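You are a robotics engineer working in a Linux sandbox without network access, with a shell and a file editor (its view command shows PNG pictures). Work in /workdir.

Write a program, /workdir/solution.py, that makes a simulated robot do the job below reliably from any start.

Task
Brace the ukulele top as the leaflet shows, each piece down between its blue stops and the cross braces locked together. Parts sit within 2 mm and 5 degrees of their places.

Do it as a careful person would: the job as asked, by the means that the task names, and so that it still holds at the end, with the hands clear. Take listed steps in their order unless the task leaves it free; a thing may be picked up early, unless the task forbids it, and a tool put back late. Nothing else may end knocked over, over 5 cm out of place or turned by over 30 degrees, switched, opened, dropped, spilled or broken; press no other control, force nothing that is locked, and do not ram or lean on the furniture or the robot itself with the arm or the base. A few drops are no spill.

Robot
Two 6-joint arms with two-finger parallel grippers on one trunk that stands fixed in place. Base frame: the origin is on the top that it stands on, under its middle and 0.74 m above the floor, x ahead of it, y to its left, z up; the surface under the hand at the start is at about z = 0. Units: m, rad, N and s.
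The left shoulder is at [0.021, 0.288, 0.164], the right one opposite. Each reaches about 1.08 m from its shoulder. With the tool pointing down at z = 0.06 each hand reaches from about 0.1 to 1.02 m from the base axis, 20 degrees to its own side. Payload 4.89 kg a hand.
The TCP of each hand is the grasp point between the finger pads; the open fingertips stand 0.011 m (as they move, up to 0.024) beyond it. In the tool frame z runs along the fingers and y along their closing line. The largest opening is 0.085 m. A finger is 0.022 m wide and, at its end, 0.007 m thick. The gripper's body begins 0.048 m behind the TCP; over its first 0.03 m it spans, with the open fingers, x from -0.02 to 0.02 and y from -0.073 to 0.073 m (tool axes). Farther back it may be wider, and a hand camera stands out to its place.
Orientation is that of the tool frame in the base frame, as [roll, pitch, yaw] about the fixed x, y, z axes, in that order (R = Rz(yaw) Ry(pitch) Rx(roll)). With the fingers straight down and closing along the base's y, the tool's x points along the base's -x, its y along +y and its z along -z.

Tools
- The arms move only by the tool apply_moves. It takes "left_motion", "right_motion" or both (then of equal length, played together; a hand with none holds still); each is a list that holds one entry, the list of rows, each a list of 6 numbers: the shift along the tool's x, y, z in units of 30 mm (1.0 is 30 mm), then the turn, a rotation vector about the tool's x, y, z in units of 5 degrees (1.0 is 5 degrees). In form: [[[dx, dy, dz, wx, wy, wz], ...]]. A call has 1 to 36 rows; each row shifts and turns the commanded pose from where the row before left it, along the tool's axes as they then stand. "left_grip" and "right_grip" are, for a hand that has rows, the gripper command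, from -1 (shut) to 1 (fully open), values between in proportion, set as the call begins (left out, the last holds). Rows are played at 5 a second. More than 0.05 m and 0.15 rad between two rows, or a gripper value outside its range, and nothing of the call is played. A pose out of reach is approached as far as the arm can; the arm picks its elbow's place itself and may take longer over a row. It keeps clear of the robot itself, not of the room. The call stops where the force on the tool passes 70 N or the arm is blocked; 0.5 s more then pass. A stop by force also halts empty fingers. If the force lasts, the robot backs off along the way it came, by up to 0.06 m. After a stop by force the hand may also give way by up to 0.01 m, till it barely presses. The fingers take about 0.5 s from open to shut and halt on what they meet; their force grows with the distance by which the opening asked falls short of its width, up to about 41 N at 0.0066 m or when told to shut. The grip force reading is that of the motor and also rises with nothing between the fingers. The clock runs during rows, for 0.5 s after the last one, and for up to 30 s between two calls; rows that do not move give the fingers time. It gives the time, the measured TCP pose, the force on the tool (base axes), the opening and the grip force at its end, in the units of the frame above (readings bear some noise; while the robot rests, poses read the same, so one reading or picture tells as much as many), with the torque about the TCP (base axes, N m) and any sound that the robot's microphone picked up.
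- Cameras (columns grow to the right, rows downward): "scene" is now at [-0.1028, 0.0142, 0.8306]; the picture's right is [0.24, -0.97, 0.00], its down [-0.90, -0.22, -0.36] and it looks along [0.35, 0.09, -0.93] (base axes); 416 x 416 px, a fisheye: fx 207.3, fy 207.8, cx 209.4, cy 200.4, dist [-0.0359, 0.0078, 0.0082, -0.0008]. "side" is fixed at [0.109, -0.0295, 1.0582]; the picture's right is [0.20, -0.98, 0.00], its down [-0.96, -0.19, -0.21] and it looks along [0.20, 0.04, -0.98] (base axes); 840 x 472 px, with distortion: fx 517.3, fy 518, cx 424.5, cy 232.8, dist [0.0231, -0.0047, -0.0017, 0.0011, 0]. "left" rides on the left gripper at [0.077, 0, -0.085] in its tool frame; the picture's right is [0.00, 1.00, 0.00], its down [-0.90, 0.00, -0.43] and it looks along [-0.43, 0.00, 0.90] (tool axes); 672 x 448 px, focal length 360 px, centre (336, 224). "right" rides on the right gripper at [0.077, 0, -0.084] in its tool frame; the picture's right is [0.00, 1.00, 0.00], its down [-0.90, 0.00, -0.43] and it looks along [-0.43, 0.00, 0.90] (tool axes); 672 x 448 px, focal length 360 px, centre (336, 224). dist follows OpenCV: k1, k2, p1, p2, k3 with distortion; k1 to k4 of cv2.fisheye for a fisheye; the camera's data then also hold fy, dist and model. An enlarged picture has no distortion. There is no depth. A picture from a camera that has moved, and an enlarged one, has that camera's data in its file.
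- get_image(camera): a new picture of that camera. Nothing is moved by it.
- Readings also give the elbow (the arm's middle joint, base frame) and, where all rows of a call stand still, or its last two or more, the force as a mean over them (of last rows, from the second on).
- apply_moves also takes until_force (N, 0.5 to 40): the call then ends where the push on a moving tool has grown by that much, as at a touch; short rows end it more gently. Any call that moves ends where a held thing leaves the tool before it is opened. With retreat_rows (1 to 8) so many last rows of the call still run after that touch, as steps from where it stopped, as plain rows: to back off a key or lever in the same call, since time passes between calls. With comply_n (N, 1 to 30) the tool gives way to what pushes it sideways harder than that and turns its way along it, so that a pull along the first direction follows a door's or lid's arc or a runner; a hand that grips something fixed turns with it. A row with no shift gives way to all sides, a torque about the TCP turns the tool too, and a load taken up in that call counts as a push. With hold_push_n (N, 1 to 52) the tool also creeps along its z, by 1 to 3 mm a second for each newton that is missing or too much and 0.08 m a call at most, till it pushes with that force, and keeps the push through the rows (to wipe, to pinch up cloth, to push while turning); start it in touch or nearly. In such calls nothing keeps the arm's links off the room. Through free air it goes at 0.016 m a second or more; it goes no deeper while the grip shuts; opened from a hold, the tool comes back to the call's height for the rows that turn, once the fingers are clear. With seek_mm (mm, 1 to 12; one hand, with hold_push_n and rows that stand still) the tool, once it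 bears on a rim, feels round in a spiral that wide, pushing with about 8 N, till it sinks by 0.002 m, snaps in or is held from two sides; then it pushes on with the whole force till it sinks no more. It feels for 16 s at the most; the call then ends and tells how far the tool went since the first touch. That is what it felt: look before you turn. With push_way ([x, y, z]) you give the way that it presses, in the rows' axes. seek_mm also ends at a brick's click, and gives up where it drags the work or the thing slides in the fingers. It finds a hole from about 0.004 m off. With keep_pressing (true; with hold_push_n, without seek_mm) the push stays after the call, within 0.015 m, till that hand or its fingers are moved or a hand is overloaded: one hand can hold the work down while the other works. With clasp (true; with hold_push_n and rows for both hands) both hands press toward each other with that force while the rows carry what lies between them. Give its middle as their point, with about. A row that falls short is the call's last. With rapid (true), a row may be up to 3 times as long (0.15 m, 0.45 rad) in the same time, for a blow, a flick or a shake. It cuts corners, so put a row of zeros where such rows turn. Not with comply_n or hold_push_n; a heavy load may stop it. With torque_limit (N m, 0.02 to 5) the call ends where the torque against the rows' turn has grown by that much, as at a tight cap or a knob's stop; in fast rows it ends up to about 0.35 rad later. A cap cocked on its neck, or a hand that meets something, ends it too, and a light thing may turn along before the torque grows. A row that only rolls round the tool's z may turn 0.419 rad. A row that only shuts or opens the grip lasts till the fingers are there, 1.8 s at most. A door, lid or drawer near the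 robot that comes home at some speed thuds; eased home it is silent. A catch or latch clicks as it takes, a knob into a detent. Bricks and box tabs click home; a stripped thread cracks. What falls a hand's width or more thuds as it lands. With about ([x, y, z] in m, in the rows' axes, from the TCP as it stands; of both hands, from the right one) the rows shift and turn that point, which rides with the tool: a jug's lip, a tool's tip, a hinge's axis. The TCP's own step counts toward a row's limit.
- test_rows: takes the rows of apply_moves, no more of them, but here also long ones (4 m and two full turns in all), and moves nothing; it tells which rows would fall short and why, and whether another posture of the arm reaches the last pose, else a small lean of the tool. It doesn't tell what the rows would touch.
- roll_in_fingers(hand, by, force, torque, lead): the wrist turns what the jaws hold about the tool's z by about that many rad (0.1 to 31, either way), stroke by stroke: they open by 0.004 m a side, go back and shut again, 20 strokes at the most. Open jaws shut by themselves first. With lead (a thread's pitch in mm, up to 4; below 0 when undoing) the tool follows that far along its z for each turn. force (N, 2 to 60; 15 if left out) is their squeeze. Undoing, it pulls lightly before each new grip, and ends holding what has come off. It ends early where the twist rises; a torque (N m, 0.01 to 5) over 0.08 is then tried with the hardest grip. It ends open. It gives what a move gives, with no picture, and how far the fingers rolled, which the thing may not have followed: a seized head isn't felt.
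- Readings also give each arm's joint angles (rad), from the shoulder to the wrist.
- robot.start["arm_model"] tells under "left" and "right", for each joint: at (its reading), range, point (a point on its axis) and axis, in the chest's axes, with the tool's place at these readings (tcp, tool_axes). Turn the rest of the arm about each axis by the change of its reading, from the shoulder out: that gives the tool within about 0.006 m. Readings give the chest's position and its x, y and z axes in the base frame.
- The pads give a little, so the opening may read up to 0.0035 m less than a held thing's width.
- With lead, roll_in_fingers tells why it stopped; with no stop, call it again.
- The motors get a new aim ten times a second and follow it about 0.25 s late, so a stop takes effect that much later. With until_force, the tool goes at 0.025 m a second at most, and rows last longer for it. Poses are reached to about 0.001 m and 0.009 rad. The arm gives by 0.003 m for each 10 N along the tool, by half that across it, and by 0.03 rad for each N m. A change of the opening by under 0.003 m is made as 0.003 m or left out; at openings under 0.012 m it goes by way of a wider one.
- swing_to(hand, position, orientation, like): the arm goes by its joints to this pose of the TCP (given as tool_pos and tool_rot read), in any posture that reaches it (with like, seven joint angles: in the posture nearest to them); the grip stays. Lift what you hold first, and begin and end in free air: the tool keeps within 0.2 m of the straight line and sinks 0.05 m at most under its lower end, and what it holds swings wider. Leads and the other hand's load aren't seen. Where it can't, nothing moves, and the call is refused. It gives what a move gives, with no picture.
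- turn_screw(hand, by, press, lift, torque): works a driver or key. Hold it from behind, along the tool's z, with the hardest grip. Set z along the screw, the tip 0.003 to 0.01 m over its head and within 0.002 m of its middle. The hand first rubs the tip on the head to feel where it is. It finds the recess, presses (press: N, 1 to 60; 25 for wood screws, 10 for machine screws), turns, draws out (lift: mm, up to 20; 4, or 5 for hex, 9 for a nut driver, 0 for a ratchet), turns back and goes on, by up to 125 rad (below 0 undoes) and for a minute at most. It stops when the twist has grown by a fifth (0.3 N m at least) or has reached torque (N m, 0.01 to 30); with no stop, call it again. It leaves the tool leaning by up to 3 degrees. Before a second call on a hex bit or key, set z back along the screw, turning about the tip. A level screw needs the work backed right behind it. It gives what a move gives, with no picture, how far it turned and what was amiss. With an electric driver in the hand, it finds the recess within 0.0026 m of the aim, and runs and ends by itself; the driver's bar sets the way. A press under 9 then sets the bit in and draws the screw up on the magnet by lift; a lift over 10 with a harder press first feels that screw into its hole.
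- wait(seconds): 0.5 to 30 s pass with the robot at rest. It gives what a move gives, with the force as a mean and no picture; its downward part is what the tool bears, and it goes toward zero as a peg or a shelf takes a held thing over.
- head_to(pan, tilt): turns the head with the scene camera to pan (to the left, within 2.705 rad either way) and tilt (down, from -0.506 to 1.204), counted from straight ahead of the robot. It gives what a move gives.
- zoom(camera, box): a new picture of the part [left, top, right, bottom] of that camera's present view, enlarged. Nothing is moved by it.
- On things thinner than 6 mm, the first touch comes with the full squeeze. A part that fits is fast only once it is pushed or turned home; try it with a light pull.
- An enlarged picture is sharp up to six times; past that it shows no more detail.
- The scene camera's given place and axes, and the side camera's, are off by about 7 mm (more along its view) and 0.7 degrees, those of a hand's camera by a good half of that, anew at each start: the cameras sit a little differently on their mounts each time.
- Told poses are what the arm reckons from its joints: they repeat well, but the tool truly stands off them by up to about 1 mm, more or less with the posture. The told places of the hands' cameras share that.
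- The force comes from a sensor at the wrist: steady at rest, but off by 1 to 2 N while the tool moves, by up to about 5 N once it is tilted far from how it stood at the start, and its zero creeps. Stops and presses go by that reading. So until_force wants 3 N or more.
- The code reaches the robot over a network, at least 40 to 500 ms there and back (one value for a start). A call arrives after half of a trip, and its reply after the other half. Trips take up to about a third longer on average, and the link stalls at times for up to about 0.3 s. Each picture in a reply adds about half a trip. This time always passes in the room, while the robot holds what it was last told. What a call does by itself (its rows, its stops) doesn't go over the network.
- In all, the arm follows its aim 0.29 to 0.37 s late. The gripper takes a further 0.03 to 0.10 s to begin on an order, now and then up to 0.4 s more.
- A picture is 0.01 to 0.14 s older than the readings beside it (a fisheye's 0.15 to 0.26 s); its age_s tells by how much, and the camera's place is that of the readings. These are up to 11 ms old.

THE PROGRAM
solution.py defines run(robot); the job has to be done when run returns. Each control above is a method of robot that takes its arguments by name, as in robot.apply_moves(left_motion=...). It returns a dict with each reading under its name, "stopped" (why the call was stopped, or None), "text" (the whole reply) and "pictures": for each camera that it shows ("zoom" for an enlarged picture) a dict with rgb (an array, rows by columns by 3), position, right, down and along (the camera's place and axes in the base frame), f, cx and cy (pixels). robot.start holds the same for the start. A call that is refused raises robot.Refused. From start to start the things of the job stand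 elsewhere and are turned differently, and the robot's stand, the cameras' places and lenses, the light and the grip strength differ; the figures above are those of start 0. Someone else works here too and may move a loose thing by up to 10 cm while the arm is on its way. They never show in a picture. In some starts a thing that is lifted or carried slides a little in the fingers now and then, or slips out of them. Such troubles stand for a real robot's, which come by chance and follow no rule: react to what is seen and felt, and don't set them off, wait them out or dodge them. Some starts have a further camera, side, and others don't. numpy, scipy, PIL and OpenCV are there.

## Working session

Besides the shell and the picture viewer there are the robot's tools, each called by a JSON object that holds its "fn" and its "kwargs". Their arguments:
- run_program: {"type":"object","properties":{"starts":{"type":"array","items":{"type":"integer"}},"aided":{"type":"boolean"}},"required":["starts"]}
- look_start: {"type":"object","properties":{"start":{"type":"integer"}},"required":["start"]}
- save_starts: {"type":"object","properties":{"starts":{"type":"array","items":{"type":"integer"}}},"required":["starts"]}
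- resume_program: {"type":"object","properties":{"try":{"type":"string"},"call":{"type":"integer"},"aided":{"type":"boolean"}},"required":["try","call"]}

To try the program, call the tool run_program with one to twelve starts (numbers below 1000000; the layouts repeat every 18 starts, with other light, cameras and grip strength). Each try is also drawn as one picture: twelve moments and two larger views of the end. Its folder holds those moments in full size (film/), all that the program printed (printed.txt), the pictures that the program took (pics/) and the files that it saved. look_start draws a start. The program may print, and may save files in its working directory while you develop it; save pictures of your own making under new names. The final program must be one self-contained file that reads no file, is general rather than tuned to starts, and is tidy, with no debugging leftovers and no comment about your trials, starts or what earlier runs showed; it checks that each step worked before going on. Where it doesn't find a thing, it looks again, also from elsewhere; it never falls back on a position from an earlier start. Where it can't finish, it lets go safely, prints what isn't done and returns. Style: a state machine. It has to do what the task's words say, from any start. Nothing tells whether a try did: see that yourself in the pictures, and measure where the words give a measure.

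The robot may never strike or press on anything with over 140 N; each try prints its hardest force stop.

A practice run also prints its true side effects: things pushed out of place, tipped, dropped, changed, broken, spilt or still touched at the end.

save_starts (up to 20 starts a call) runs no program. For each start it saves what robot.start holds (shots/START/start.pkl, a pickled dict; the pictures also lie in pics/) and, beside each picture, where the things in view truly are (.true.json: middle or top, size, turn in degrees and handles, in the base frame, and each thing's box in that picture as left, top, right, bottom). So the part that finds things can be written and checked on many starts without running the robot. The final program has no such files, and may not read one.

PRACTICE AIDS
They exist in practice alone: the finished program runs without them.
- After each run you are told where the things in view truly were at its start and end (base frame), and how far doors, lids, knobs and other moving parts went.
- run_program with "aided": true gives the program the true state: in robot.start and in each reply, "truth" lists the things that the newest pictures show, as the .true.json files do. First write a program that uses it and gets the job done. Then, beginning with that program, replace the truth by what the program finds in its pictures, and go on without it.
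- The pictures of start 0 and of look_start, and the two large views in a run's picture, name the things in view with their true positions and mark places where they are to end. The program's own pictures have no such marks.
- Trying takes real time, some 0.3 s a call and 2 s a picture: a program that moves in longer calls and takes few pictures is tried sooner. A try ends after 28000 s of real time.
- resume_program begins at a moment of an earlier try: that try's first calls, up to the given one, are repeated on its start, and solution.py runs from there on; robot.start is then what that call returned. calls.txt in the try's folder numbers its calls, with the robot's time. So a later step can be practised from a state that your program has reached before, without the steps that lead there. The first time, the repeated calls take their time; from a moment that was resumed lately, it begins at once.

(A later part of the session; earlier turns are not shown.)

```bash
cd /workdir && cat src/50_plan*
```

```text
# ---------------------------------------------------------------- planning

Hold = collections.namedtuple("Hold", "arm grip")
Plan = collections.namedtuple("Plan", "cost first last meeting slot")
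Plan.__doc__ = """Who picks a part up, who sets it down, where it changes hands and where it goes."""


class Bench:
    """What is known of the bench, and which holds and ways that leaves free."""

    def __init__(self, arms):
        self.arms, self.parts = arms, kit()
        self.stops = sum((part.stops for part in self.parts), NOTHING)
        self.board = None
        self.leaflet = self.plate_rest = NOTHING
        self.side_views, self.failed_picks = [], []

    def floor(self):
        return TABLE + BOARD.at(self.board) + self.plate_rest

    def pieces(self, *without):
        return sum((p.body.at(p.at) for p in self.parts if p.at is not None and p not in without), NOTHING)

    def obstacles(self, *without):
        return self.pieces(*without) + self.leaflet + self.stops.at(self.board)

    def crowding(self, body, *without):
        """A cost for how narrowly the body fits in, or None if it does not."""
        floor = self.floor()
        if body.clearance(floor) < 0:
            return None
        room = body.clearance(self.obstacles(*without) + floor.at(pose(z=-0.008)))
        return 4 * max(0, 1 - room / 0.008) ** 2 if room > 0.002 else None

    def picks(self, part, *away):
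        """The holds by which the part can be lifted, with their costs."""
        lifted = part.body.at(raised(part.at, 0.006)) + part.body.at(raised(part.at, 0.016))
        if lifted.clearance(self.pieces(part, *away)) < -0.002:
            return
        for grip in part.grips:
            T = part.at @ grip.pose
            crowding = self.crowding(hand_room(grip.width, PICK_PLAY).at(T), part, *away) if T[2, 2] < -0.65 else None
            for arm in self.arms if crowding is not None else ():
                if arm.reaches(T) and arm.reaches(backed(T, 0.09)):
                    across = 10 * max(0, arm.side * (self.board[1, 3] - T[1, 3]))
                    outwards = 20 * max(0, abs((T @ pose(0.1))[1, 3]) - 0.42)
                    failed = sum(a is arm and norm(offset(T, F) * ([1] * 3 + [0.02] * 3)) < 0.008 for a, F in self.failed_picks)
                    yield grip.cost + crowding + across + outwards + 10 * (1 + T[2, 2]) + 2 * failed, Hold(arm, grip)

    def slots(self, part, hold, *away):
        """The ways round in which the part, so held, goes into its place, with their costs."""
        arm, grip = hold
        loose = self.pieces(part, *away, *(p for p in self.parts if p.done))
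        for slot in part.slots():
            T = arm.board @ slot @ grip.pose
            if T[2, 2] < -0.99 and part.body.at(arm.board @ slot).clearance(loose) > 0.003 and arm.reaches(T):
                crowding = self.crowding(hand_room(grip.width, RELEASE_PLAY).at(T), part, *away)
                if crowding is not None:
                    yield crowding, slot

    def meeting(self, part, first, last):
        """A pose of the part at which one hand can give it to the other, or None."""
        ways = [hold.grip.pose[:3, 2] for hold in (first, last)]
        leans = [np.array([0, -hold.arm.side, -1]) / math.sqrt(2) for hold in (first, last)]
        turn = spanned(*leans) @ inverse(spanned(*ways)) @ inverse(part.middle)
        body = part.body + sum((hand_room(h.grip.width, PICK_PLAY).at(h.grip.pose) for h in (first, last)), NOTHING)
        spots = itertools.product((0.33, 0.28), (-0.2, -0.1, 0.1, 0.2), (0.11, 0.14))
        for spot in sorted(spots, key=lambda s: s[2] + apart(pose(*s), part.at)):
            T = pose(*spot) @ turn
            if (body.at(T).clearance(self.obstacles(part) + self.floor()) > 0.02
                    and all(h.arm.reaches(backed(T @ h.grip.pose, by)) for h in (first, last) for by in (0, 0.09))):
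                return T
        return None

    def relays(self, part, first):
        """The holds, a quarter turn round, by which the other hand can take the part over."""
        arm = next(arm for arm in self.arms if arm is not first.arm)
        giving = hand_room(first.grip.width, PICK_PLAY).at(first.grip.pose)
        for grip in part.grips:
            turn = inverse(first.grip.pose) @ grip.pose
            if abs(turn[0, 0]) > 0.5 > abs(turn[2, 2]):
                if giving.clearance(hand_room(grip.width, PICK_PLAY).at(grip.pose)) > 0.004:
                    yield Hold(arm, grip)

    def plan_relayed(self, part, picks, slots):
        plans = [Plan(cost + last.grip.cost + more, first, last, None, slot)
                 for cost, first in picks[:12] for last in self.relays(part, first) for more, slot in slots(last)]
        for plan in sorted(plans, key=lambda plan: plan.cost):
            meeting = self.meeting(part, plan.first, plan.last)
            if meeting is not None:
                return plan._replace(meeting=meeting)
        return None

    def plan_placing(self, part, *away):
        """The best plan that puts the part in its place, if these other parts were away."""
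        picks, plans = sorted(self.picks(part, *away), key=lambda pick: pick[0]), []
        for cost, hold in picks:
            for more, slot in self.slots(part, hold, *away):
                turn = hold.arm.turn(part.at @ hold.grip.pose, self.board @ slot @ hold.grip.pose)
                plans.append(Plan(cost + more + 0.15 * abs(turn), hold, hold, None, slot))
        if plans:
            return min(plans, key=lambda plan: plan.cost)
        return self.plan_relayed(part, picks, lambda hold: self.slots(part, hold, *away))

    def plan_aside(self, part, turn_over):
        """The best plan that lays the part on a free spot, on another face if that is asked for."""
        picks = sorted(self.picks(part), key=lambda pick: pick[0])
        plan = self.plan_relayed(part, picks, lambda hold: [(0, None)]) if turn_over else None
        return plan or next((Plan(cost, hold, hold, None, None) for cost, hold in picks), None)

    def free_spot(self, part, arm, held):
        """A tool pose, near the hand, that stands the held part on bare table with room round it."""
        taken = self.obstacles(part) + BOARD.at(self.board) + self.plate_rest
        load = part.blank.at(held)
        z = load.points[:, 2].max()
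        spots = [hanging(x, y, z, heading(arm.aim) + turn) for x in np.arange(0.14, 0.56, 0.02)
                 for y in np.arange(-0.32, 0.41, 0.02) for turn in np.arange(4) * math.pi / 2]
        spots.sort(key=lambda T: apart(T, arm.aim) + 0.05 * abs(wrap(heading(T) - heading(arm.aim))))
        for room, T in itertools.product((0.06, 0.03), spots):
            if (load.at(T).clearance(taken) > room and (PALM + fingers(WIDE_OPEN)).at(T).clearance(taken) > 0.01
                    and any(view.bare((load + fingers(WIDE_OPEN / 2)).at(T)) for view in self.side_views) and arm.reaches(T)):
                return T
        raise Setback("there is no free spot on the table")

    def route(self, part, arm, held, goal):
        """The lowest way on which the held part and the hand pass clear of everything."""
        load = part.body.at(held) + PALM + fingers(arm.opening)
        obstacles, start = self.obstacles(part) + self.floor(), arm.aim
        room = min(0.015, 0.9 * min(load.at(T).clearance(self.leaflet) for T in (start, goal)))
        middle = self.board[:2, 3]
        detours = [[], [pose(-0.06) @ start], [hanging(*middle, 0, heading(start))], [hanging(*middle, 0, heading(goal))]]
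        for height, detour in itertools.product(np.arange(max(start[2, 3], goal[2, 3]), 0.42, 0.008), detours):
            goals = [at_height(T, height) for T in (start, *detour, goal)]
            poses = (T for a, b in zip(goals, goals[1:]) for T in arm.line(a, b, 0.015))
            if all(load.at(T).clearance(obstacles) > room for T in poses) and all(map(arm.reaches, goals[1:-1])):
                return goals + [goal]
        raise Setback("there is no free way")

    def viewpoints(self, part):
        """An arm and two poses from which it sees the whole part, as far apart as may be."""
        frame = at_height(part.level_frame(part.at), TRAVEL) @ pose(yaw=(0, 0.35, -0.35)[part.tries % 3])
        points, options = part.blank.at(part.at).points, []
        for arm, yaw in itertools.product(self.arms, np.arange(0, 4, 2 if part.brace else 1) * math.pi / 2):
            spots = []
            for y in (-0.21, -0.1, 0, 0.1, 0.21):
                row = (frame @ pose(yaw=yaw) @ hanging(x, y, 0, 0) for x in (0.04, 0.1, 0.16, 0.22))
                row = (T for T in row if T[0, 3] > 0.18 and arm.side * T[1, 3] > -0.3
                       and arm.sight(T, arm.opening).shows(points, self.leaflet).all() and arm.reaches(T))
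                spots += itertools.islice(row, 1)
            if len(spots) > 1:
                ends = sorted((spots[0], spots[-1]), key=lambda T: apart(T, arm.aim))
                across = max(0, arm.side * (self.board[1, 3] - part.at[1, 3]))
                far = sum(apart(T, frame) for T in ends)
                options.append((apart(*ends) - across - 0.5 * far - 0.01 * abs(arm.turn(arm.aim, ends[0])), arm, ends))
        if not options:
            raise Setback("there is no clear view of it")
        return max(options, key=lambda option: option[0])[1:]
```

```bash
cd /workdir && cat src/60_job*
```

```text
# ---------------------------------------------------------------- the job

MOST_TRIES, MOST_SETBACKS = 14, 50
LOOKOUT = 0.36
STATIONS = ([hanging(0.36, y, LOOKOUT, math.copysign(math.pi / 2, -y)) for y in (0.26, 0.03, -0.01, -0.2)]
            + [hanging(x, y, LOOKOUT, math.pi) for x in (0.22, 0.52) for y in (0.2, -0.2)]
            + [hanging(0.42, y, LOOKOUT, 0) for y in (0.42, 0, -0.42)])
NUDGES = (0.6, -0.6, 1.2, -1.2, 0.0)        # millimetres, tried in turn where the joint does not take


class Job:
    """The state machine. Each state is a method that returns the next state."""

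    def __init__(self, robot):
        self.robot = robot
        self.arms = [Arm(robot, "right", -1), Arm(robot, "left", 1)]
        self.bench = Bench(self.arms)
        self.parts = self.bench.parts
        self.arm, self.part = self.arms[0], self.parts[0]
        self.plan = self.held = self.failed = None
        self.stations, self.false_leads = list(STATIONS), []

    def run(self):
        state, setbacks = self.survey, 0
        while state:
            try:
                state = state()
            except (Setback, self.robot.Refused) as trouble:
                print(f"{self.part.name}, {state.__name__}: {trouble}")
                setbacks, self.failed = setbacks + 1, state
                state = None if state == self.finish else self.recover if setbacks < MOST_SETBACKS else self.finish
        undone = [part.name for part in self.parts if not part.done]
        print("Not in place: " + ", ".join(undone) if undone else "The top is braced.")

    # ------------------------------------------------------------ states

    def survey(self):
        """Each hand learns the board's place and its camera's mount, and looks over its side."""
        bench = self.bench
        for arm in (arm for arm in self.arms if arm.board is None):
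            towards = -arm.side * math.pi / 2
            side_view = self.look_from(arm, hanging(0.36, 0.04 + 0.23 * arm.side, LOOKOUT, towards))
            for x, y in ((0.36, 0.05), (0.3, -0.05), (0.42, 0.15)):
                views = [self.look_from(arm, hanging(x, y, LOOKOUT, towards))]
                board = find_board(views[0], self.parts)
                if board is not None:
                    break
            else:
                return self.finish
            x, y = board[:2, 3]
            if bench.leaflet is NOTHING:
                front = find_leaflet(self.look_from(arm, hanging(x - 0.03, y + 0.03 * arm.side, 0.34, math.pi) @ twist(ry=-0.5)), board)
                bench.leaflet = NOTHING if front is None else LEAFLET.at(front)
            views.append(self.look_from(arm, hanging(x, y, 0.2, -towards)))
            arm.go(hanging(x, y, 0.2, math.pi), hanging(x, y, 0.12, math.pi))
            views.append(arm.look())
            for some, reach in ((views[:2], 0.012), (views, 0.004)):
                board, support = fit(some, "stop", bench.stops, board, (10, 10, 0.3, 0.05, 0.05, 3), reach, calibrate=True)
            if support < 0.6:
                raise Setback("the stops are not plain to see")
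            bench.board = arm.board = board
            bench.side_views.append(side_view)
            for view in (side_view, views[0]):
                self.notice(view, [part for part in self.parts if part.brace == (arm.side < 0)])
        return self.choose

    def choose(self):
        """Turns to the next piece in the leaflet's order."""
        undone = [part for part in self.parts if not part.done]
        if not undone:
            return self.inspect
        self.part = undone[0]
        if self.part.tries > MOST_TRIES:
            return self.finish
        if self.stations and any(part.at is None for part in undone):
            return self.search
        if self.part.at is None:
            self.part.tries += MOST_TRIES // 2
            self.stations, self.false_leads = list(STATIONS), []
            return self.choose
        return self.study

    def search(self):
        """Looks for missing pieces from the next station."""
        station = self.stations.pop(0)
        arms = [arm for arm in self.arms if arm.reaches(station)]
        if arms:
            arm = min(arms, key=lambda arm: arm.radius(station) - 0.15 * (arm is self.arm))
            self.notice(self.look_from(arm, station), self.parts)
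        return self.choose

    def study(self):
        """Looks at the piece from two sides to learn how it lies and which piece it is."""
        part, bench = self.part, self.bench
        arm, spots = bench.viewpoints(part)
        views = [self.look_from(arm, spot, part.blank.at(part.at).points) for spot in spots]
        T, support = measure_part(views, part, bench.board, bench.obstacles(part))
        if support < 0.55:
            self.false_leads.append(part.at @ part.middle)
            raise Setback("it is not where it was seen")
        part.at = T
        if part.foot and abs(T[2, 3] - part.foot) < 0.001:
            bench.plate_rest = PLATE_REST.at(T)
        if not part.notch:
            return self.decide
        guesses = [(max(notch_seen(view, brace, T @ pose(yaw=yaw)) for view in views), i, yaw)
                   for i, brace in enumerate(self.parts) if brace.notch and not brace.done for yaw in (0, math.pi)]
        (second, _, _), (best, i, yaw) = sorted(guesses)[-2:]
        if best < second + 0.2:
            raise Setback("its notch is not plain to see")
        brace = self.parts[i]
        part.at, brace.at = brace.at, T @ pose(yaw=yaw)
        return self.decide if brace is part else self.choose

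    def decide(self):
        """Plans the piece's way to its place or, if there is none, what to move aside first."""
        part, bench = self.part, self.bench
        if part is not next(part for part in self.parts if not part.done):
            self.plan = bench.plan_aside(part, turn_over=False)
        else:
            self.plan = bench.plan_placing(part)
            if self.plan is None:
                others = [other for other in self.parts[self.parts.index(part) + 1:] if other.at is not None]
                others.sort(key=lambda other: other.body.at(other.at).clearance(part.body.at(part.at)))
                for away in [[other] for other in others] + list(itertools.combinations(others, 2)):
                    if bench.plan_placing(part, *away):
                        self.part, away[0].done = away[0], False
                        return self.study
                self.plan = bench.plan_aside(part, turn_over=abs(part.at[2, 2]) < 0.7 or (part.brace and part.at[2, 2] < 0))
        if self.plan is None:
            raise Setback("there is no room to take hold of it")
        return self.pick

    def pick(self):
        """Takes hold of the piece, after a last look at it and its neighbours."""
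        part, (arm, grip) = self.part, self.plan.first
        part.tries += 1
        view = self.look_from(arm, backed(part.at @ grip.pose, 0.09), opening=grip.width + PICK_PLAY)
        if self.notice(view, self.parts):
            return self.choose
        self.take(self.plan.first, view, RESTING, self.bench.obstacles(part))
        self.refit_held((8, 1, 0.5, 0.1, 0.3, 1), 0.01)
        return self.hand_over if self.plan.meeting is not None else self.deliver()

    def hand_over(self):
        """Gives a piece that lay on its side to the other hand, a quarter turn round."""
        (giver, grip), taker = self.plan.first, self.plan.last.arm
        self.carry(self.plan.meeting @ grip.pose)
        self.part.at = giver.tool @ self.held
        taker.travel(backed(self.part.at @ self.plan.last.grip.pose, 0.09), self.plan.last.grip.width + PICK_PLAY)
        self.take(self.plan.last, taker.look(), (4, 3, 3, 1, 2, 2), (PALM + fingers(giver.opening)).at(giver.tool))
        giver.grip(grip.width + PICK_PLAY)
        giver.go(backed(giver.aim, 0.08), pace=0.015)
        giver.park()
        self.refit_held((5, 1, 2, 0.5, 2, 1), 0.008)
        return self.deliver()

    def set_aside(self):
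        """Lays the held piece on a free spot of the table."""
        arm = self.arm
        spot = self.bench.free_spot(self.part, arm, self.held)
        self.carry(raised(spot, 0.018))
        arm.feel(raised(spot, -0.006), 5, 0.002)
        self.release(arm.tool @ self.held)
        return self.choose

    def seat(self):
        """Lines the held piece up with its stops and lowers it between them."""
        arm, part = self.arm, self.part
        hover = 0.034 if part.notch == "down" else 0.025
        self.carry(raised(plumb(arm.board @ self.plan.slot @ inverse(self.held)), hover))
        nudge, nudges = [0.0, 0.0], [itertools.cycle(NUDGES), itertools.cycle(NUDGES)]
        for _ in range(8):
            goal, point = self.line_up(nudge)
            arm.go(raised(goal, hover - 0.012), pace=0.005)
            arm.settle(goal, point)
            if not arm.feel(raised(arm.aim, 0.005 - hover), 4, 0.0015):
                raise Setback("it did not touch down")
            gap = arm.tool[2, 3] - goal[2, 3]
            if gap < (0.0055 if part.notch == "down" else 0.011):
                arm.push(10)
                gap = arm.tool[2, 3] - goal[2, 3]
            elif part.notch == "down":
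                axis = int(gap > 0.012)
                nudge[axis] = next(nudges[axis]) * MM
            if gap < 0.0035:
                self.release(arm.board @ self.plan.slot)
                return self.check
            arm.go(at_height(arm.aim, goal[2, 3] + hover), pace=0.005)
        raise Setback("it does not go down between its stops")

    def check(self):
        """Sees that the piece lies between its stops, and presses on it to feel that it is down."""
        arm, part = self.arm, self.part
        part.at = arm.board @ part.place
        seen = self.in_place(arm.look(), part)
        if seen is None:
            raise Setback("it does not lie between its stops")
        for x in (-0.2, 0.2) if part.brace else (0,):
            top = hanging(*apply(part.at, part.size * (x, 0, 1)) + (0, 0, tip(0.0)), heading(arm.aim))
            arm.go(raised(top, 0.025), raised(top, 0.008), opening=0.0)
            touched = arm.feel(raised(top, -0.005), 8, 0.002)
            gap = arm.tool[2, 3] - top[2, 3]
            arm.go(raised(arm.aim, 0.025))
            if not touched or abs(gap) > 0.0015:
                raise Setback("it is not down")
        part.done, part.miss = True, seen
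        return self.choose

    def inspect(self):
        """Looks the finished top over, and takes up again whatever has left its place."""
        arm, doubtful = self.arm, list(self.parts)
        for x, y, towards in ((0, -0.04, -math.pi / 2), (0, 0.04, math.pi / 2), (-0.04, 0, math.pi), (0, 0, 0)):
            station = hanging(*arm.board[:2, 3] + (x, y), 0.24, towards)
            if doubtful and arm.reaches(station):
                view = self.look_from(arm, station)
                doubtful = [part for part in doubtful if self.in_place(view, part) is None]
        for part in doubtful:
            self.lose(part)
        return self.choose if doubtful else self.finish

    def recover(self):
        """Frees the hands after a setback and has the piece looked for again."""
        for arm in self.arms:
            if arm is not self.arm and arm.aim[2, 3] < 0.25:
                self.withdraw(arm)
                arm.park()
        if self.arm.holding and self.failed in (self.hand_over, self.seat):
            return self.set_aside
        self.let_go(self.arm)
        if any(arm.board is None for arm in self.arms):
            return self.survey
        self.lose(self.part)
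        return self.choose

    def finish(self):
        """Sets down whatever is held and takes both hands away."""
        for arm in self.arms:
            self.let_go(arm)
            arm.park()

    # ------------------------------------------------------------ steps that states share

    def look_from(self, arm, station, at=None, opening=None):
        for other in self.arms:
            if other is not arm:
                other.park()
        self.arm = arm
        arm.travel(station, opening)
        return arm.look(at)

    def lose(self, part):
        """Forgets where the piece is and plans to look for it, first round that place."""
        self.stations = list(STATIONS)
        if part.at is not None:
            x, y = (self.arm.tool if part is self.part and self.held is not None else part.at)[:2, 3]
            self.stations[:0] = [pose(x, y, 0, towards) @ hanging(0.04, 0, LOOKOUT, 0) for towards in (math.pi, math.pi / 2)]
        part.at, part.done, self.held = None, False, None
        part.tries += 1

    def notice(self, view, parts):
        """Brings the places of these loose pieces up to date. Tells whether one had been moved."""
        bench, loose = self.bench, [part for part in parts if not part.done]
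        gone = [part for part in loose if part.at is not None and is_gone(view, part, bench.obstacles(part))]
        for part in gone:
            self.lose(part)
        for part in loose:
            if part.at is None:
                ruled_out = [A for A, B in itertools.combinations(self.false_leads, 2) if apart(A, B) < 0.015]
                part.at = sight_part(view, part, bench.board, ruled_out, bench.obstacles())
        return bool(gone)

    def take(self, hold, view, doubt, hiders):
        """Corrects the piece's pose from the view, goes in by feel and shuts the fingers on it."""
        part, (arm, grip), failed = self.part, hold, self.bench.failed_picks
        part.at, support = fit_part([view], part, part.at, doubt, 0.005, hiders)
        if support < 0.5:
            raise Setback("it is not where it was seen")
        T = part.at @ grip.pose
        deeper = 0.001 * min(2, sum(apart(T, F) < 0.03 for _, F in failed))
        failed.append((arm, T))
        arm.go(backed(T, grip.depth + 0.03))
        if arm.feel(backed(T, -deeper), 5):
            if offset(arm.tool, T)[2] > max(0.002, grip.depth - 0.006):
                raise Setback("the fingers met something")
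            arm.go(backed(arm.aim, 0.001 + tip(grip.width) - tip(arm.opening)))
        arm.grip(0.0)
        if not arm.holding or abs(arm.opening - grip.width) > 0.003:
            raise Setback("the fingers did not shut on it")
        failed.pop()
        miss = offset(T, arm.tool)
        self.arm, self.held = arm, pose(-miss[0], 0, -miss[2]) @ inverse(grip.pose)

    def refit_held(self, doubt, reach):
        """Measures how the piece sits in the fingers. Gives the view."""
        arm = self.arm
        view, tips = arm.look(), arm.tool @ pose(z=tip(arm.opening) - 0.005)
        T, support = fit_part([view], self.part, arm.tool @ self.held, doubt, reach, NOTHING, tips)
        if support < 0.4:
            raise Setback("it does not sit right in the fingers")
        self.held = inverse(arm.tool) @ T
        return view

    def deliver(self):
        return self.set_aside if self.plan.slot is None else self.seat

    def carry(self, goal):
        self.arm.go(*self.bench.route(self.part, self.arm, self.held, goal), pace=0.02)
        if not self.arm.holding:
            raise Setback("it slipped out of the fingers")

    def see_board(self, view, hiders):
        """The board's frame as this view shows it."""
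        board, support = fit([view], "stop", self.bench.stops, self.arm.board, (3, 3, 1.5, 0, 0, 0.7), 0.004, hiders)
        if support < 0.5:
            raise Setback("the stops are not plain to see")
        return board

    def line_up(self, nudge):
        """The tool pose that seats the held piece, and the point in the hand that matters most."""
        arm, part, slot = self.arm, self.part, self.plan.slot
        view = self.refit_held((0.7, 0.7, 2, 0.5, 1, 1), 0.006)
        part.at = arm.tool @ self.held
        board = at_height(self.see_board(view, self.bench.pieces()), arm.board[2, 3])
        anchor = apply(part.place, np.array([NOTCH_AT * MM if part.notch else 0, 0, 0]))
        shift = part.place[:3, :2] @ nudge
        if part.notch == "down":
            shift += next(other.miss for other in self.parts if other.notch == "up")
        goal = plumb(board @ slot @ inverse(self.held))
        point = apply(self.held @ inverse(slot), anchor)
        return pose(*apply(board, anchor + shift) - apply(goal, point)) @ goal, point

    def in_place(self, view, part):
        """The piece's small shift from its place, in the board's axes, or None if it is not there."""
        board = self.see_board(view, self.bench.pieces())
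        hiders = self.bench.pieces(part) + self.bench.stops.at(board)
        T, support = fit_part([view], part, board @ part.place, (2, 2, 0.2, 0.05, 0.05, 2), 0.003, hiders)
        miss = offset(board @ part.place, T)
        if support < 0.5 or norm(miss[:2]) > 0.0016 or abs(miss[5]) > 3.5 * DEG:
            return None
        return part.place[:3, :2] @ np.clip(miss[:2], -0.0005, 0.0005)

    def release(self, at):
        self.withdraw(self.arm)
        self.part.at, self.held = at, None

    def withdraw(self, arm):
        """Opens the fingers, if they hold something, and draws them back."""
        if arm.holding:
            arm.grip(arm.opening + RELEASE_PLAY)
        arm.go(backed(arm.aim, 0.07), pace=0.015)

    def let_go(self, arm):
        """Lowers what the hand holds until it rests, and leaves it there."""
        if arm.holding:
            arm.feel(at_height(arm.aim, 0.0), 5)
        if arm.aim[2, 3] < 0.25:
            self.withdraw(arm)


def run(robot):
    Job(robot).run()
```

```bash
cd /workdir && cat dev/mk.py dev/log.py dev/trace.py dev/sm.sh; cat dev/util.py; cat dev/t7.py; cat dev/lay.py
```

```text
import glob,sys
src=''.join(open(f).read() for f in sorted(glob.glob('/workdir/src/*.py')))
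open('/workdir/dev/lib.py','w').write(src)
if len(sys.argv)>1:
    open('/workdir/solution.py','w').write(src+''.join('\n\n'+open(f).read() for f in sys.argv[1:] if f!='final'))
import pickle as _pk, os as _os
np.set_printoptions(suppress=True, linewidth=200, precision=2)
_LOG = open('log.txt', 'w'); _N = [0]; _TRUTH = {}
def log(*a):
    print(*a, file=_LOG); _LOG.flush()
def mmdeg(e): return np.r_[e[:3]*1000, np.degrees(e[3:])]
def xyz(T): return np.r_[T[:3,3]*1000, np.degrees(heading(T))]
def f1(v): return '['+' '.join(f'{x:.1f}' for x in v)+']'
class _Spy:
    def __init__(s, robot): s.r = robot; s.calls = 0; s.arms = {}
    def __getattr__(s, k):
        v = getattr(s.r, k)
        if not callable(v) or k == 'Refused': return v
        def f(**kw):
            r = v(**kw); s.calls += 1
            if k in ('get_image', 'zoom'):
                _N[0] += 1; cam = kw['camera']; pic = list(r['pictures'].values())[0]
                _pk.dump({'pic': pic, 'truth': r.get('truth'), 'hand': cam, 'lens': {n: (a.lens.mount, a.lens.tint, a.board) for n, a in s.arms.items()}, 'read': {a: b for a, b in s.last.items() if a not in ('pictures', 'truth')}}, open(f'v{_N[0]:03d}.pkl', 'wb'))
                ch = ''
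                for t in r.get('truth') or []:
                    if 'brace' in t['name'] or 'block' in t['name'] or 'plate' in t['name']:
                        key = (t['centre'], t['yaw'], t['tilt'])
                        if _TRUTH.get(t['name']) != key: ch += f" | {t['name'].replace('ukulele ','')[:5]}{'R' if 'rest' in t['name'] else ''} {key}"
                        _TRUTH[t['name']] = key
                log(f'  #{s.calls} pic v{_N[0]:03d} {cam}{ch}')
            else:
                s.last = r
            return r
        return f

def _resume(robot, k=0):
    st = _pk.load(open(f'/workdir/shots/{k}/start.pkl', 'rb'))
    class Fake: start = st
    arms = []
    for n, s in (('left', 1), ('right', -1)):
        a = Arm(Fake, n, s); a.robot = robot; a.readings = robot.start; a.aim = a.tool; arms.append(a)
    robot.arms = {a.name: a for a in arms}; robot.last = robot.start
    return arms

_play = Arm.play
def _play2(self, path, opening=None, **o):
    try: return _play(self, path, opening, **o)
    finally:
        r = self.readings; h = self.name
        snd = [l for l in r['text'].split('\n') if any(w in l for w in ('sound', 'reach', 'thud', 'click'))]
        log(f"  #{self.robot.calls} t{r['time_s']:.0f} {h[0]} {f1(xyz(self.tool))} e{f1(mmdeg(offset(path[-1], self.tool)))} F{f1(r[h+'_wrist_force'])} M{f1(np.array(r[h+'_ft_torque'])*10)} w{r[h+'_grip_width']*1000:.1f} g{r[h+'_grip_force']:.0f}", (r['stopped'] or '')[:60].replace('stopped in ',''), *[x[:150] for x in snd])
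Arm.play = _play2
import time as _time, traceback as _tb
def _short(v):
    if isinstance(v, np.ndarray) and v.shape == (4, 4): return f1(xyz(v)) + f'^{math.degrees(math.acos(min(1,max(-1,v[2,2])))):.0f}'
    if isinstance(v, (float, np.floating)): return f'{v:.2f}'
    if isinstance(v, tuple): return '(' + ' '.join(map(_short, v)) + ')'
    if isinstance(v, Arm): return v.name
    return str(v)
_fit0 = fit
def fit(views, material, body, guess, doubt, reach, hiders=NOTHING, calibrate=False):
    T, s = _fit0(views, material, body, guess, doubt, reach, hiders, calibrate)
    if not _QUIET[0]: log(f'    fit {material} {f1(mmdeg(offset(guess, T)))} {s:.2f}')
    return T, s
_QUIET = [0]
def _quiet(name, show):
    f = globals()[name]
    def g(*a, **k):
        _QUIET[0] += 1
        try: r = f(*a, **k)
        finally: _QUIET[0] -= 1
        show(a, r); return r
    globals()[name] = g
_quiet('sight_part', lambda a, r: log('   sight', a[1].name, _short(r)))
_quiet('measure_part', lambda a, r: log('   measure', a[1].name, _short(r)))
_quiet('notch_seen', lambda a, r: r > 0.15 and log('   notch', a[1].name, _short(a[2]), _short(r)))
def _state(name):
    f = getattr(Job, name)
    def g(self):
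        log(f'== {name} {self.part.name} t{self.arm.readings["time_s"]:.0f} call{self.robot.calls} cpu{_time.process_time():.0f}')
        try: r = f(self)
        except Setback as e: log('!! SETBACK', self.part.name, name, str(e)[:90]); raise
        if name == 'decide' and self.plan:
            p = self.plan; log('   plan', _short((p.cost, p.first.arm, p.first.grip.pose, p.first.grip.width * 1000, p.last.arm, p.last.grip.pose, p.meeting, p.slot)))
        return r
    g.__name__ = name; setattr(Job, name, g)
for _n in 'survey choose search study decide pick hand_over set_aside seat check inspect recover finish'.split(): _state(_n)
_lu = Job.line_up
def _line_up(self, nudge):
    g, p = _lu(self, nudge); _G[0] = g; log('   goal', _short(g), 'nudge', f1(np.array(nudge) * 1000), 'held', f1(mmdeg(offset(pose(), self.held @ self.plan.last.grip.pose)))); return g, p
Job.line_up = _line_up; _G = [None]
_feel = Arm.feel
def _feel2(self, goal, force, pace=0.005):
    r = _feel(self, goal, force, pace)
    if force == 4: log('   touch', r, f1(mmdeg(offset(_G[0], self.tool))))
    if force == 8: log('   press', r, f'{(self.tool[2,3]-goal[2,3]-0.005)*1000:.2f}')
    return r
Arm.feel = _feel2
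_push = Arm.push
def _push2(self, force):
    _push(self, force); log('   pushed', f1(mmdeg(offset(_G[0], self.tool))))
Arm.push = _push2
def run(robot):
    robot = _Spy(robot); job = Job(robot); robot.arms = {a.name: a for a in job.arms}; robot.last = robot.start
    job.run()
    log('END', [p.done for p in job.parts], f't{job.arm.readings["time_s"]:.0f} calls{robot.calls} cpu{_time.process_time():.0f}')
#!/bin/bash
# summary of a run's log
grep -v '^  #[0-9]* t[0-9]' $1/log.txt | grep -v 'pic v[0-9]* [a-z]*$' | cut -c1-${2:-210}
import pickle, sys, os, time
sys.path.insert(0,'/workdir/dev')
from lib import *
np.set_printoptions(suppress=True,linewidth=170,precision=2)
def load(n): return pickle.load(open(n,'rb'))
def toolof(d):
    T=pose(*d['read'][d['hand']+'_tool_pos']); T[:3,:3]=Rotation.from_euler('xyz',d['read'][d['hand']+'_tool_rot']).as_matrix(); return T
def mkview(n,lens,w=None):
    d=load(n)
    if d['hand']+'_tool_pos' not in d['read']:
        p=d['pic']; C=pose(*p['position']); C[:3,:3]=np.stack([p['right'],p['down'],p['along']],1)
        Mt=pose(0.077,0,-0.0843); a=25.5*DEG; Mt[:3,:3]=np.array([[0,1,0],[-math.cos(a),0,-math.sin(a)],[-math.sin(a),0,math.cos(a)]]).T
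        T=C@inverse(Mt); d['read'].update({d['hand']+'_tool_pos':T[:3,3],d['hand']+'_tool_rot':Rotation.from_matrix(T[:3,:3]).as_euler('xyz'),d['hand']+'_grip_width':w or 0.085})
    pass; v=View(d['pic'],lens,fingers(float(np.clip(d['read'][d['hand']+'_grip_width'],0,.085))).at(toolof(d))); v.d=d; v.tool=toolof(d); return v
def mmdeg(e): return np.r_[e[:3]*1000,np.degrees(e[3:])]
def xyz(T): return np.r_[T[:3,3]*1000,np.degrees(heading(T))]
def draw(view,sets,scale=2):
    im=cv2.resize(np.uint8(view.rgb[...,::-1]),None,fx=scale,fy=scale,interpolation=cv2.INTER_CUBIC)
    for body,col in sets:
        P,n=view.outline(body)
        for u in view.project(P): cv2.circle(im,tuple(np.int32(np.round(((u+.5)*scale-.5)*16))),12,col,-1,cv2.LINE_AA,4)
    return im
def V(run,n,late=None):
    import glob
    f=f'runs/{run}/v{n:03d}.pkl'; d=load(f); l=Lens()
    l.mount,l.tint,B=load(sorted(glob.glob(f'runs/{run}/v*.pkl'))[-1])['lens'][d['hand']]
    v=mkview(f,l); v.board=B; return v
def truthpose(v,p):
    t=[t for t in v.d['truth'] if t['name'].endswith(p.name)][0]
    return pose(*t['centre'][:2],t['centre'][2]-p.size[2]/2,t['yaw']*DEG)
def mapim(v,m): return np.uint8(255*np.dstack([v.maps[m]]*3))
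# offline planning over all layouts
from lay import *
class Fake: pass
for s in range(18):
    Fake.start=load(f'shots/{s}/start.pkl') if os.path.exists(f'shots/{s}/start.pkl') else load(f'shots/{s+18}/start.pkl')
    job=Job(Fake); b=job.bench; th=things(s); tr={t['name'].replace('ukulele ',''):t for t in th}
    leaf=min([t for t in th if t['name']=='leaflet'],key=lambda t:abs(t['centre'][1]))
    F=pose(*leaf['centre'][:2],0,(leaf['yaw']+90+90)%180*DEG-90*DEG)@pose(-0.0965+0.007)
    b.leaflet=LEAFLET.at(F); b.board=pose(0.318 if F[0,3]<0.54 else 0.368,round((F[1,3]-0.016)/0.05).__mul__(0.05).__add__(0.016).clip(0.016,0.116) if 0 else float(np.clip(round((F[1,3]-0.016)/0.05)*0.05+0.016,0.016,0.116)),TOP_HEIGHT,-90*DEG)
    v=Sight.__new__(View); pic=Fake.start['pictures']['left']
    if s<12:
        l=Lens(); mkview(f'runs/007_start{s}/left_zone0.pkl',l); B=find_board(mkview(f'runs/007_start{s}/left_board1.pkl',l),job.parts)
        b.board=pose(round((B[0,3]-.018)/.05)*.05+.018,round((B[1,3]-.016)/.05)*.05+.016,TOP_HEIGHT,-90*DEG)
    for a in job.arms: a.board=b.board
    for p in job.parts: t=tr[p.name]; p.at=pose(*t['centre'][:2],p.foot,t['yaw']*DEG)
    b.plate_rest=PLATE_REST.at(job.parts[0].at)
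    out=f'{s} {b.board[:2,3]}:'; t0=time.time()
    for p in job.parts:
        arm,ends=b.viewpoints(p)
        pl=b.plan_placing(p)
        if pl is None:
            r=[(hand_room(g.width,PICK_PLAY).at(p.at@g.pose).clearance(b.obstacles(p)),hand_room(g.width,PICK_PLAY).at(p.at@g.pose).clearance(b.floor()),g.width) for g in p.grips if (p.at@g.pose)[2,2]<-.9 and g.width<.03]
            out+=f' | {p.name[:3]} NONE {np.array(max(r))*1000} picks{len(list(b.picks(p)))} slot{p.body.at(b.board@p.place).clearance(b.pieces(p)):.3f}'
        else:
            a,g=pl.first; a.aim=p.at@g.pose; a.readings=dict(a.readings); a.readings[a.name+'_grip_width']=g.width
            r=b.route(p,a,inverse(g.pose),raised(b.board@pl.slot@g.pose,0.025))
            out+=f' | {p.name[:3]} {arm.name[0]}{apart(*ends)*100:.0f} {a.name[0]} {pl.cost:.1f} x{g.pose[0,3]*1000:.0f} w{g.width*1000:.0f} h{(r[0][2,3]-g.pose[2,3])*1000:.0f}'+('v' if len(r)>3 else '')
        p.at=b.board@p.place; p.done=True
    print(out,round(time.time()-t0,1))
from util import *
import json,glob
def things(s):
    out={}
    for f in glob.glob(f'shots/{s}/pics/*.true.json')+glob.glob(f'shots/{s+18}/pics/*.true.json'):
        for t in json.load(open(f))['things']: out[(t['name'],tuple(np.round(t['centre'],2)))]=t
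    for f in glob.glob(f'runs/007_start{s}/*.pkl'):
        for t in load(f)['truth']: out[(t['name'],tuple(np.round(t['centre'],2)))]=t
    return list(out.values())
def solid(t):
    l,w,h=np.array(t['size'])*500
    return box(-l,l,-w,w,-h,h).at(pose(*t['centre'],t['yaw']*DEG))
names=[p.name for p in kit()]
if __name__=='__main__':
  ims=[]
  for s in range(18):
    th=things(s); im=np.full((400,560,3),255,np.uint8)
    f=lambda P:np.int32(np.c_[280-P[:,1]*350,330-P[:,0]*350])
    for t in th:
        S=solid(t); part=t['name'].replace('ukulele ','') in names
        col=(0,0,220) if part else (200,0,0) if t['size'][2]>0.05 else (120,120,120)
        cv2.polylines(im,[cv2.convexHull(f(S.corners))],True,col,1,cv2.LINE_AA)
    for y in (.42,-.42): cv2.circle(im,tuple(f(np.array([[.06,y]]))[0]),26,(0,0,0))
    cv2.putText(im,str(s),(270,380),0,.8,(0,0,0),2)
    ims.append(im[30:390,20:540])
    tall=[(round(solid(t).gap(np.array([*p['centre'][:2],0.02]))*1000),p['name'][-12:],t['name'],t['centre'][:2]) for p in th if p['name'].replace('ukulele ','') in names for t in th if t['size'][2]>0.02 and t['name'].replace('ukulele ','') not in names]
    print(s,[x for x in sorted(tall) if x[0]<125])
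  cv2.imwrite('view/a.png',cv2.resize(np.vstack([np.hstack(ims[i:i+3]) for i in range(0,18,3)]),None,fx=.85,fy=.85,interpolation=cv2.INTER_AREA))
```

View /workdir/start0/pics/000_side.png

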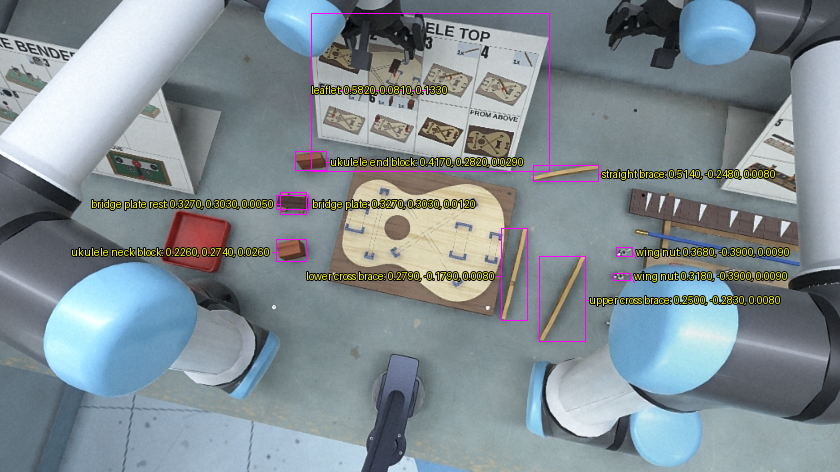

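```bash
cd /workdir && dev/sm.sh runs/015_start1 170 | tail -75; python3 dev/t7.py 2>&1 | cut -c1-330
```

```text
== choose neck block t547 call218 cpu35
== search neck block t547 call218 cpu35
   sight neck block [600.9 279.9 -0.0 157.5]^0
== choose neck block t551 call220 cpu35
== study neck block t551 call220 cpu35
   measure neck block ([603.2 280.2 0.0 156.6]^0 1.00)
== decide neck block t559 call224 cpu36
!! SETBACK neck block decide there is no room to take hold of it
== recover neck block t559 call224 cpu36
== choose neck block t559 call224 cpu36
== search neck block t559 call224 cpu36
   sight neck block [600.9 279.7 -0.0 157.4]^0
== choose neck block t563 call226 cpu37
== study neck block t563 call226 cpu37
   measure neck block ([602.3 279.1 0.0 156.7]^0 1.00)
== decide neck block t572 call230 cpu38
!! SETBACK neck block decide there is no room to take hold of it
== recover neck block t572 call230 cpu38
== choose neck block t572 call230 cpu38
== search neck block t572 call230 cpu38
   sight neck block [601.1 279.9 -0.0 157.3]^0
== choose neck block t576 call232 cpu39
== study neck block t576 call232 cpu39
   measure neck block ([602.9 279.7 0.0 156.7]^0 1.00)
== decide neck block t584 call236 cpu39
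!! SETBACK neck block decide there is no room to take hold of it
== recover neck block t584 call236 cpu40
== choose neck block t584 call236 cpu40
== search neck block t584 call236 cpu40
   sight neck block [600.9 279.7 -0.0 157.6]^0
== choose neck block t588 call238 cpu40
== study neck block t588 call238 cpu40
   measure neck block ([603.3 280.4 0.0 156.6]^0 1.00)
== decide neck block t597 call242 cpu41
!! SETBACK neck block decide there is no room to take hold of it
== recover neck block t597 call242 cpu41
== choose neck block t597 call242 cpu41
== search neck block t597 call242 cpu41
   sight neck block [601.1 280.1 -0.0 157.4]^0
== choose neck block t601 call244 cpu42
== study neck block t601 call244 cpu42
   measure neck block ([602.1 279.0 0.0 156.6]^0 1.00)
== decide neck block t609 call248 cpu43
!! SETBACK neck block decide there is no room to take hold of it
== recover neck block t609 call248 cpu43
== choose neck block t609 call248 cpu43
== search neck block t609 call248 cpu43
   sight neck block [601.0 280.1 -0.0 157.6]^0
== choose neck block t613 call250 cpu44
== study neck block t613 call250 cpu44
   measure neck block ([602.8 279.7 0.0 156.7]^0 1.00)
== decide neck block t621 call254 cpu44
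!! SETBACK neck block decide there is no room to take hold of it
== recover neck block t621 call254 cpu44
== choose neck block t621 call254 cpu44
== search neck block t621 call254 cpu44
   sight neck block [600.7 279.7 -0.0 157.4]^0
== choose neck block t625 call256 cpu45
== study neck block t625 call256 cpu45
   measure neck block ([603.2 280.3 0.0 156.6]^0 1.00)
== decide neck block t633 call260 cpu45
!! SETBACK neck block decide there is no room to take hold of it
== recover neck block t633 call260 cpu45
== choose neck block t633 call260 cpu45
== search neck block t633 call260 cpu45
   sight neck block [601.0 279.8 -0.0 157.4]^0
== choose neck block t637 call262 cpu46
== study neck block t637 call262 cpu46
   measure neck block ([602.0 278.8 0.0 156.7]^0 1.00)
== decide neck block t646 call266 cpu47
!! SETBACK neck block decide there is no room to take hold of it
== recover neck block t646 call266 cpu47
== choose neck block t646 call266 cpu47
== finish neck block t646 call266 cpu47
END [True, True, True, True, True, False] t650 calls267 cpu47
0 [0.32 0.02]: | bri l42 l 0.5 x0 w24 h46 | low r21 r 1.2 x18 w8 h46 | upp r32 l 4.0 x-45 w8 h54 | str r42 r 0.6 x0 w8 h54v | end l42 l 0.3 x0 w14 h54 | nec l21 r 3.0 x0 w28 h46 1.8
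1 [0.37 0.12]: | bri l42 l 0.5 x0 w24 h46 | low r42 r 0.6 x18 w8 h46 | upp r42 r 0.8 x18 w8 h54 | str r42 r 0.6 x0 w8 h54 | end l42 l 0.3 x0 w14 h54 | nec l42 l 1.4 x0 w44 h46 1.6
2 [0.32 0.12]: | bri l42 l 0.4 x0 w24 h46 | low r31 r 0.5 x18 w8 h46 | upp r44 r 0.8 x18 w8 h54 | str r31 r 0.6 x0 w8 h54 | end l42 l 0.4 x0 w14 h46 | nec l32 r 3.8 x0 w28 h46 1.7
3 [0.37 0.07]: | bri NONE [ 1.32  5.   24.  ] picks0 slot0.118 | low r42 r 0.6 x18 w8 h46 | upp r42 r 0.5 x18 w8 h54 | str r42 r 0.7 x0 w8 h54 | end l42 l 0.3 x0 w14 h54 | nec l44 l 0.4 x0 w28 h46 1.9
4 [0.37 0.07]: | bri l42 l 0.4 x0 w24 h46 | low r42 r 0.6 x18 w8 h46 | upp r42 r 0.8 x18 w8 h54 | str r42 r 0.5 x0 w8 h54v | end l42 l 0.3 x0 w14 h54 | nec l44 r 2.9 x0 w28 h46 2.5
5 [0.37 0.07]: | bri NONE [-7.23  5.   24.  ] picks0 slot0.109 | low r42 r 0.6 x18 w8 h46 | upp r42 r 0.7 x18 w8 h54 | str r42 r 0.6 x0 w8 h54v | end l42 l 0.4 x0 w14 h54 | nec l22 l 0.4 x0 w28 h54 1.8
6 [0.37 0.07]: | bri NONE [-8.75  1.2  24.  ] picks0 slot0.132 | low r42 r 0.6 x18 w8 h46 | upp r42 r 0.8 x18 w8 h54 | str r42 r 0.7 x0 w8 h54 | end l42 l 0.4 x0 w14 h54 | nec l42 l 0.3 x0 w28 h46 1.7
7 [0.37 0.02]: | bri l42 l 0.4 x0 w24 h46 | low r42 r 0.6 x18 w8 h46 | upp r42 r 0.8 x18 w8 h54 | str r42 r 0.6 x0 w8 h70v | end l42 l 0.4 x0 w14 h54 | nec l31 l 1.0 x8 w28 h46 2.2
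8 [0.37 0.02]: | bri l42 l 0.4 x0 w24 h46 | low r42 r 0.9 x-45 w8 h46 | upp r42 r 0.8 x18 w8 h54 | str r42 r 0.7 x0 w8 h54 | end l42 l 0.3 x0 w14 h54 | nec l21 r 2.8 x0 w28 h46 2.1
9 [0.37 0.07]: | bri l42 l 0.4 x0 w24 h46 | low r42 r 0.6 x18 w8 h46 | upp r42 r 0.8 x18 w8 h54 | str r42 r 0.5 x0 w8 h46v | end l42 l 0.4 x0 w14 h54 | nec l42 l 0.3 x0 w28 h46 1.8
10 [0.32 0.12]: | bri l42 r 2.9 x0 w24 h46 | low r31 r 0.6 x18 w8 h46 | upp r31 r 0.7 x18 w8 h54 | str r42 r 0.5 x0 w8 h54v | end l42 l 0.4 x0 w14 h54 | nec l42 l 0.5 x0 w44 h46 1.7
11 [0.37 0.07]: | bri l42 l 0.4 x0 w24 h46 | low r42 r 2.2 x18 w8 h46 | upp r42 l 3.8 x18 w8 h54 | str r42 r 0.5 x0 w8 h54 | end l42 l 0.4 x0 w14 h54 | nec l42 l 0.5 x0 w28 h46 1.9
12 [0.37 0.12]: | bri l42 l 0.5 x0 w24 h46 | low r42 r 0.8 x18 w8 h46 | upp r42 r 0.8 x18 w8 h54 | str r42 r 0.6 x0 w8 h54v | end l42 l 0.3 x0 w14 h54 | nec l42 l 0.6 x0 w44 h46 2.0
13 [0.37 0.12]: | bri l42 l 0.4 x0 w24 h46 | low r31 r 0.6 x18 w8 h46 | upp r42 l 4.4 x18 w8 h54 | str r42 r 0.5 x0 w8 h54 | end l42 l 0.4 x0 w14 h54 | nec l42 l 0.4 x0 w28 h46 2.4
14 [0.37 0.12]: | bri l42 l 0.5 x0 w24 h46 | low r31 r 0.6 x18 w8 h46 | upp r42 r 0.8 x18 w8 h54 | str r42 r 0.7 x0 w8 h54 | end l42 l 0.3 x0 w14 h54 | nec l31 l 0.4 x0 w28 h46 3.2
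15 [0.37 0.02]: | bri l42 r 3.5 x0 w24 h46 | low r22 r 0.6 x18 w8 h46 | upp r42 r 0.8 x18 w8 h54 | str r44 r 0.6 x0 w8 h54 | end l42 l 0.3 x0 w14 h54 | nec l42 l 0.3 x0 w28 h46 2.8
16 [0.37 0.02]: | bri l42 l 0.5 x0 w24 h46 | low NONE [ 26.35 -11.8    8.  ] picks0 slot0.017 | upp r42 l 3.2 x18 w8 h54 | str r42 r 0.7 x0 w8 h54 | end l42 l 0.3 x0 w14 h54 | nec l44 l 0.4 x0 w28 h46 2.3
17 [0.37 0.12]: | bri l42 l 0.4 x0 w24 h46 | low r42 r 0.6 x18 w8 h46 | upp r42 r 0.5 x18 w8 h54 | str r42 r 0.6 x0 w8 h54 | end l42 l 0.4 x0 w14 h54 | nec l42 r 2.0 x0 w28 h46 1.8
```

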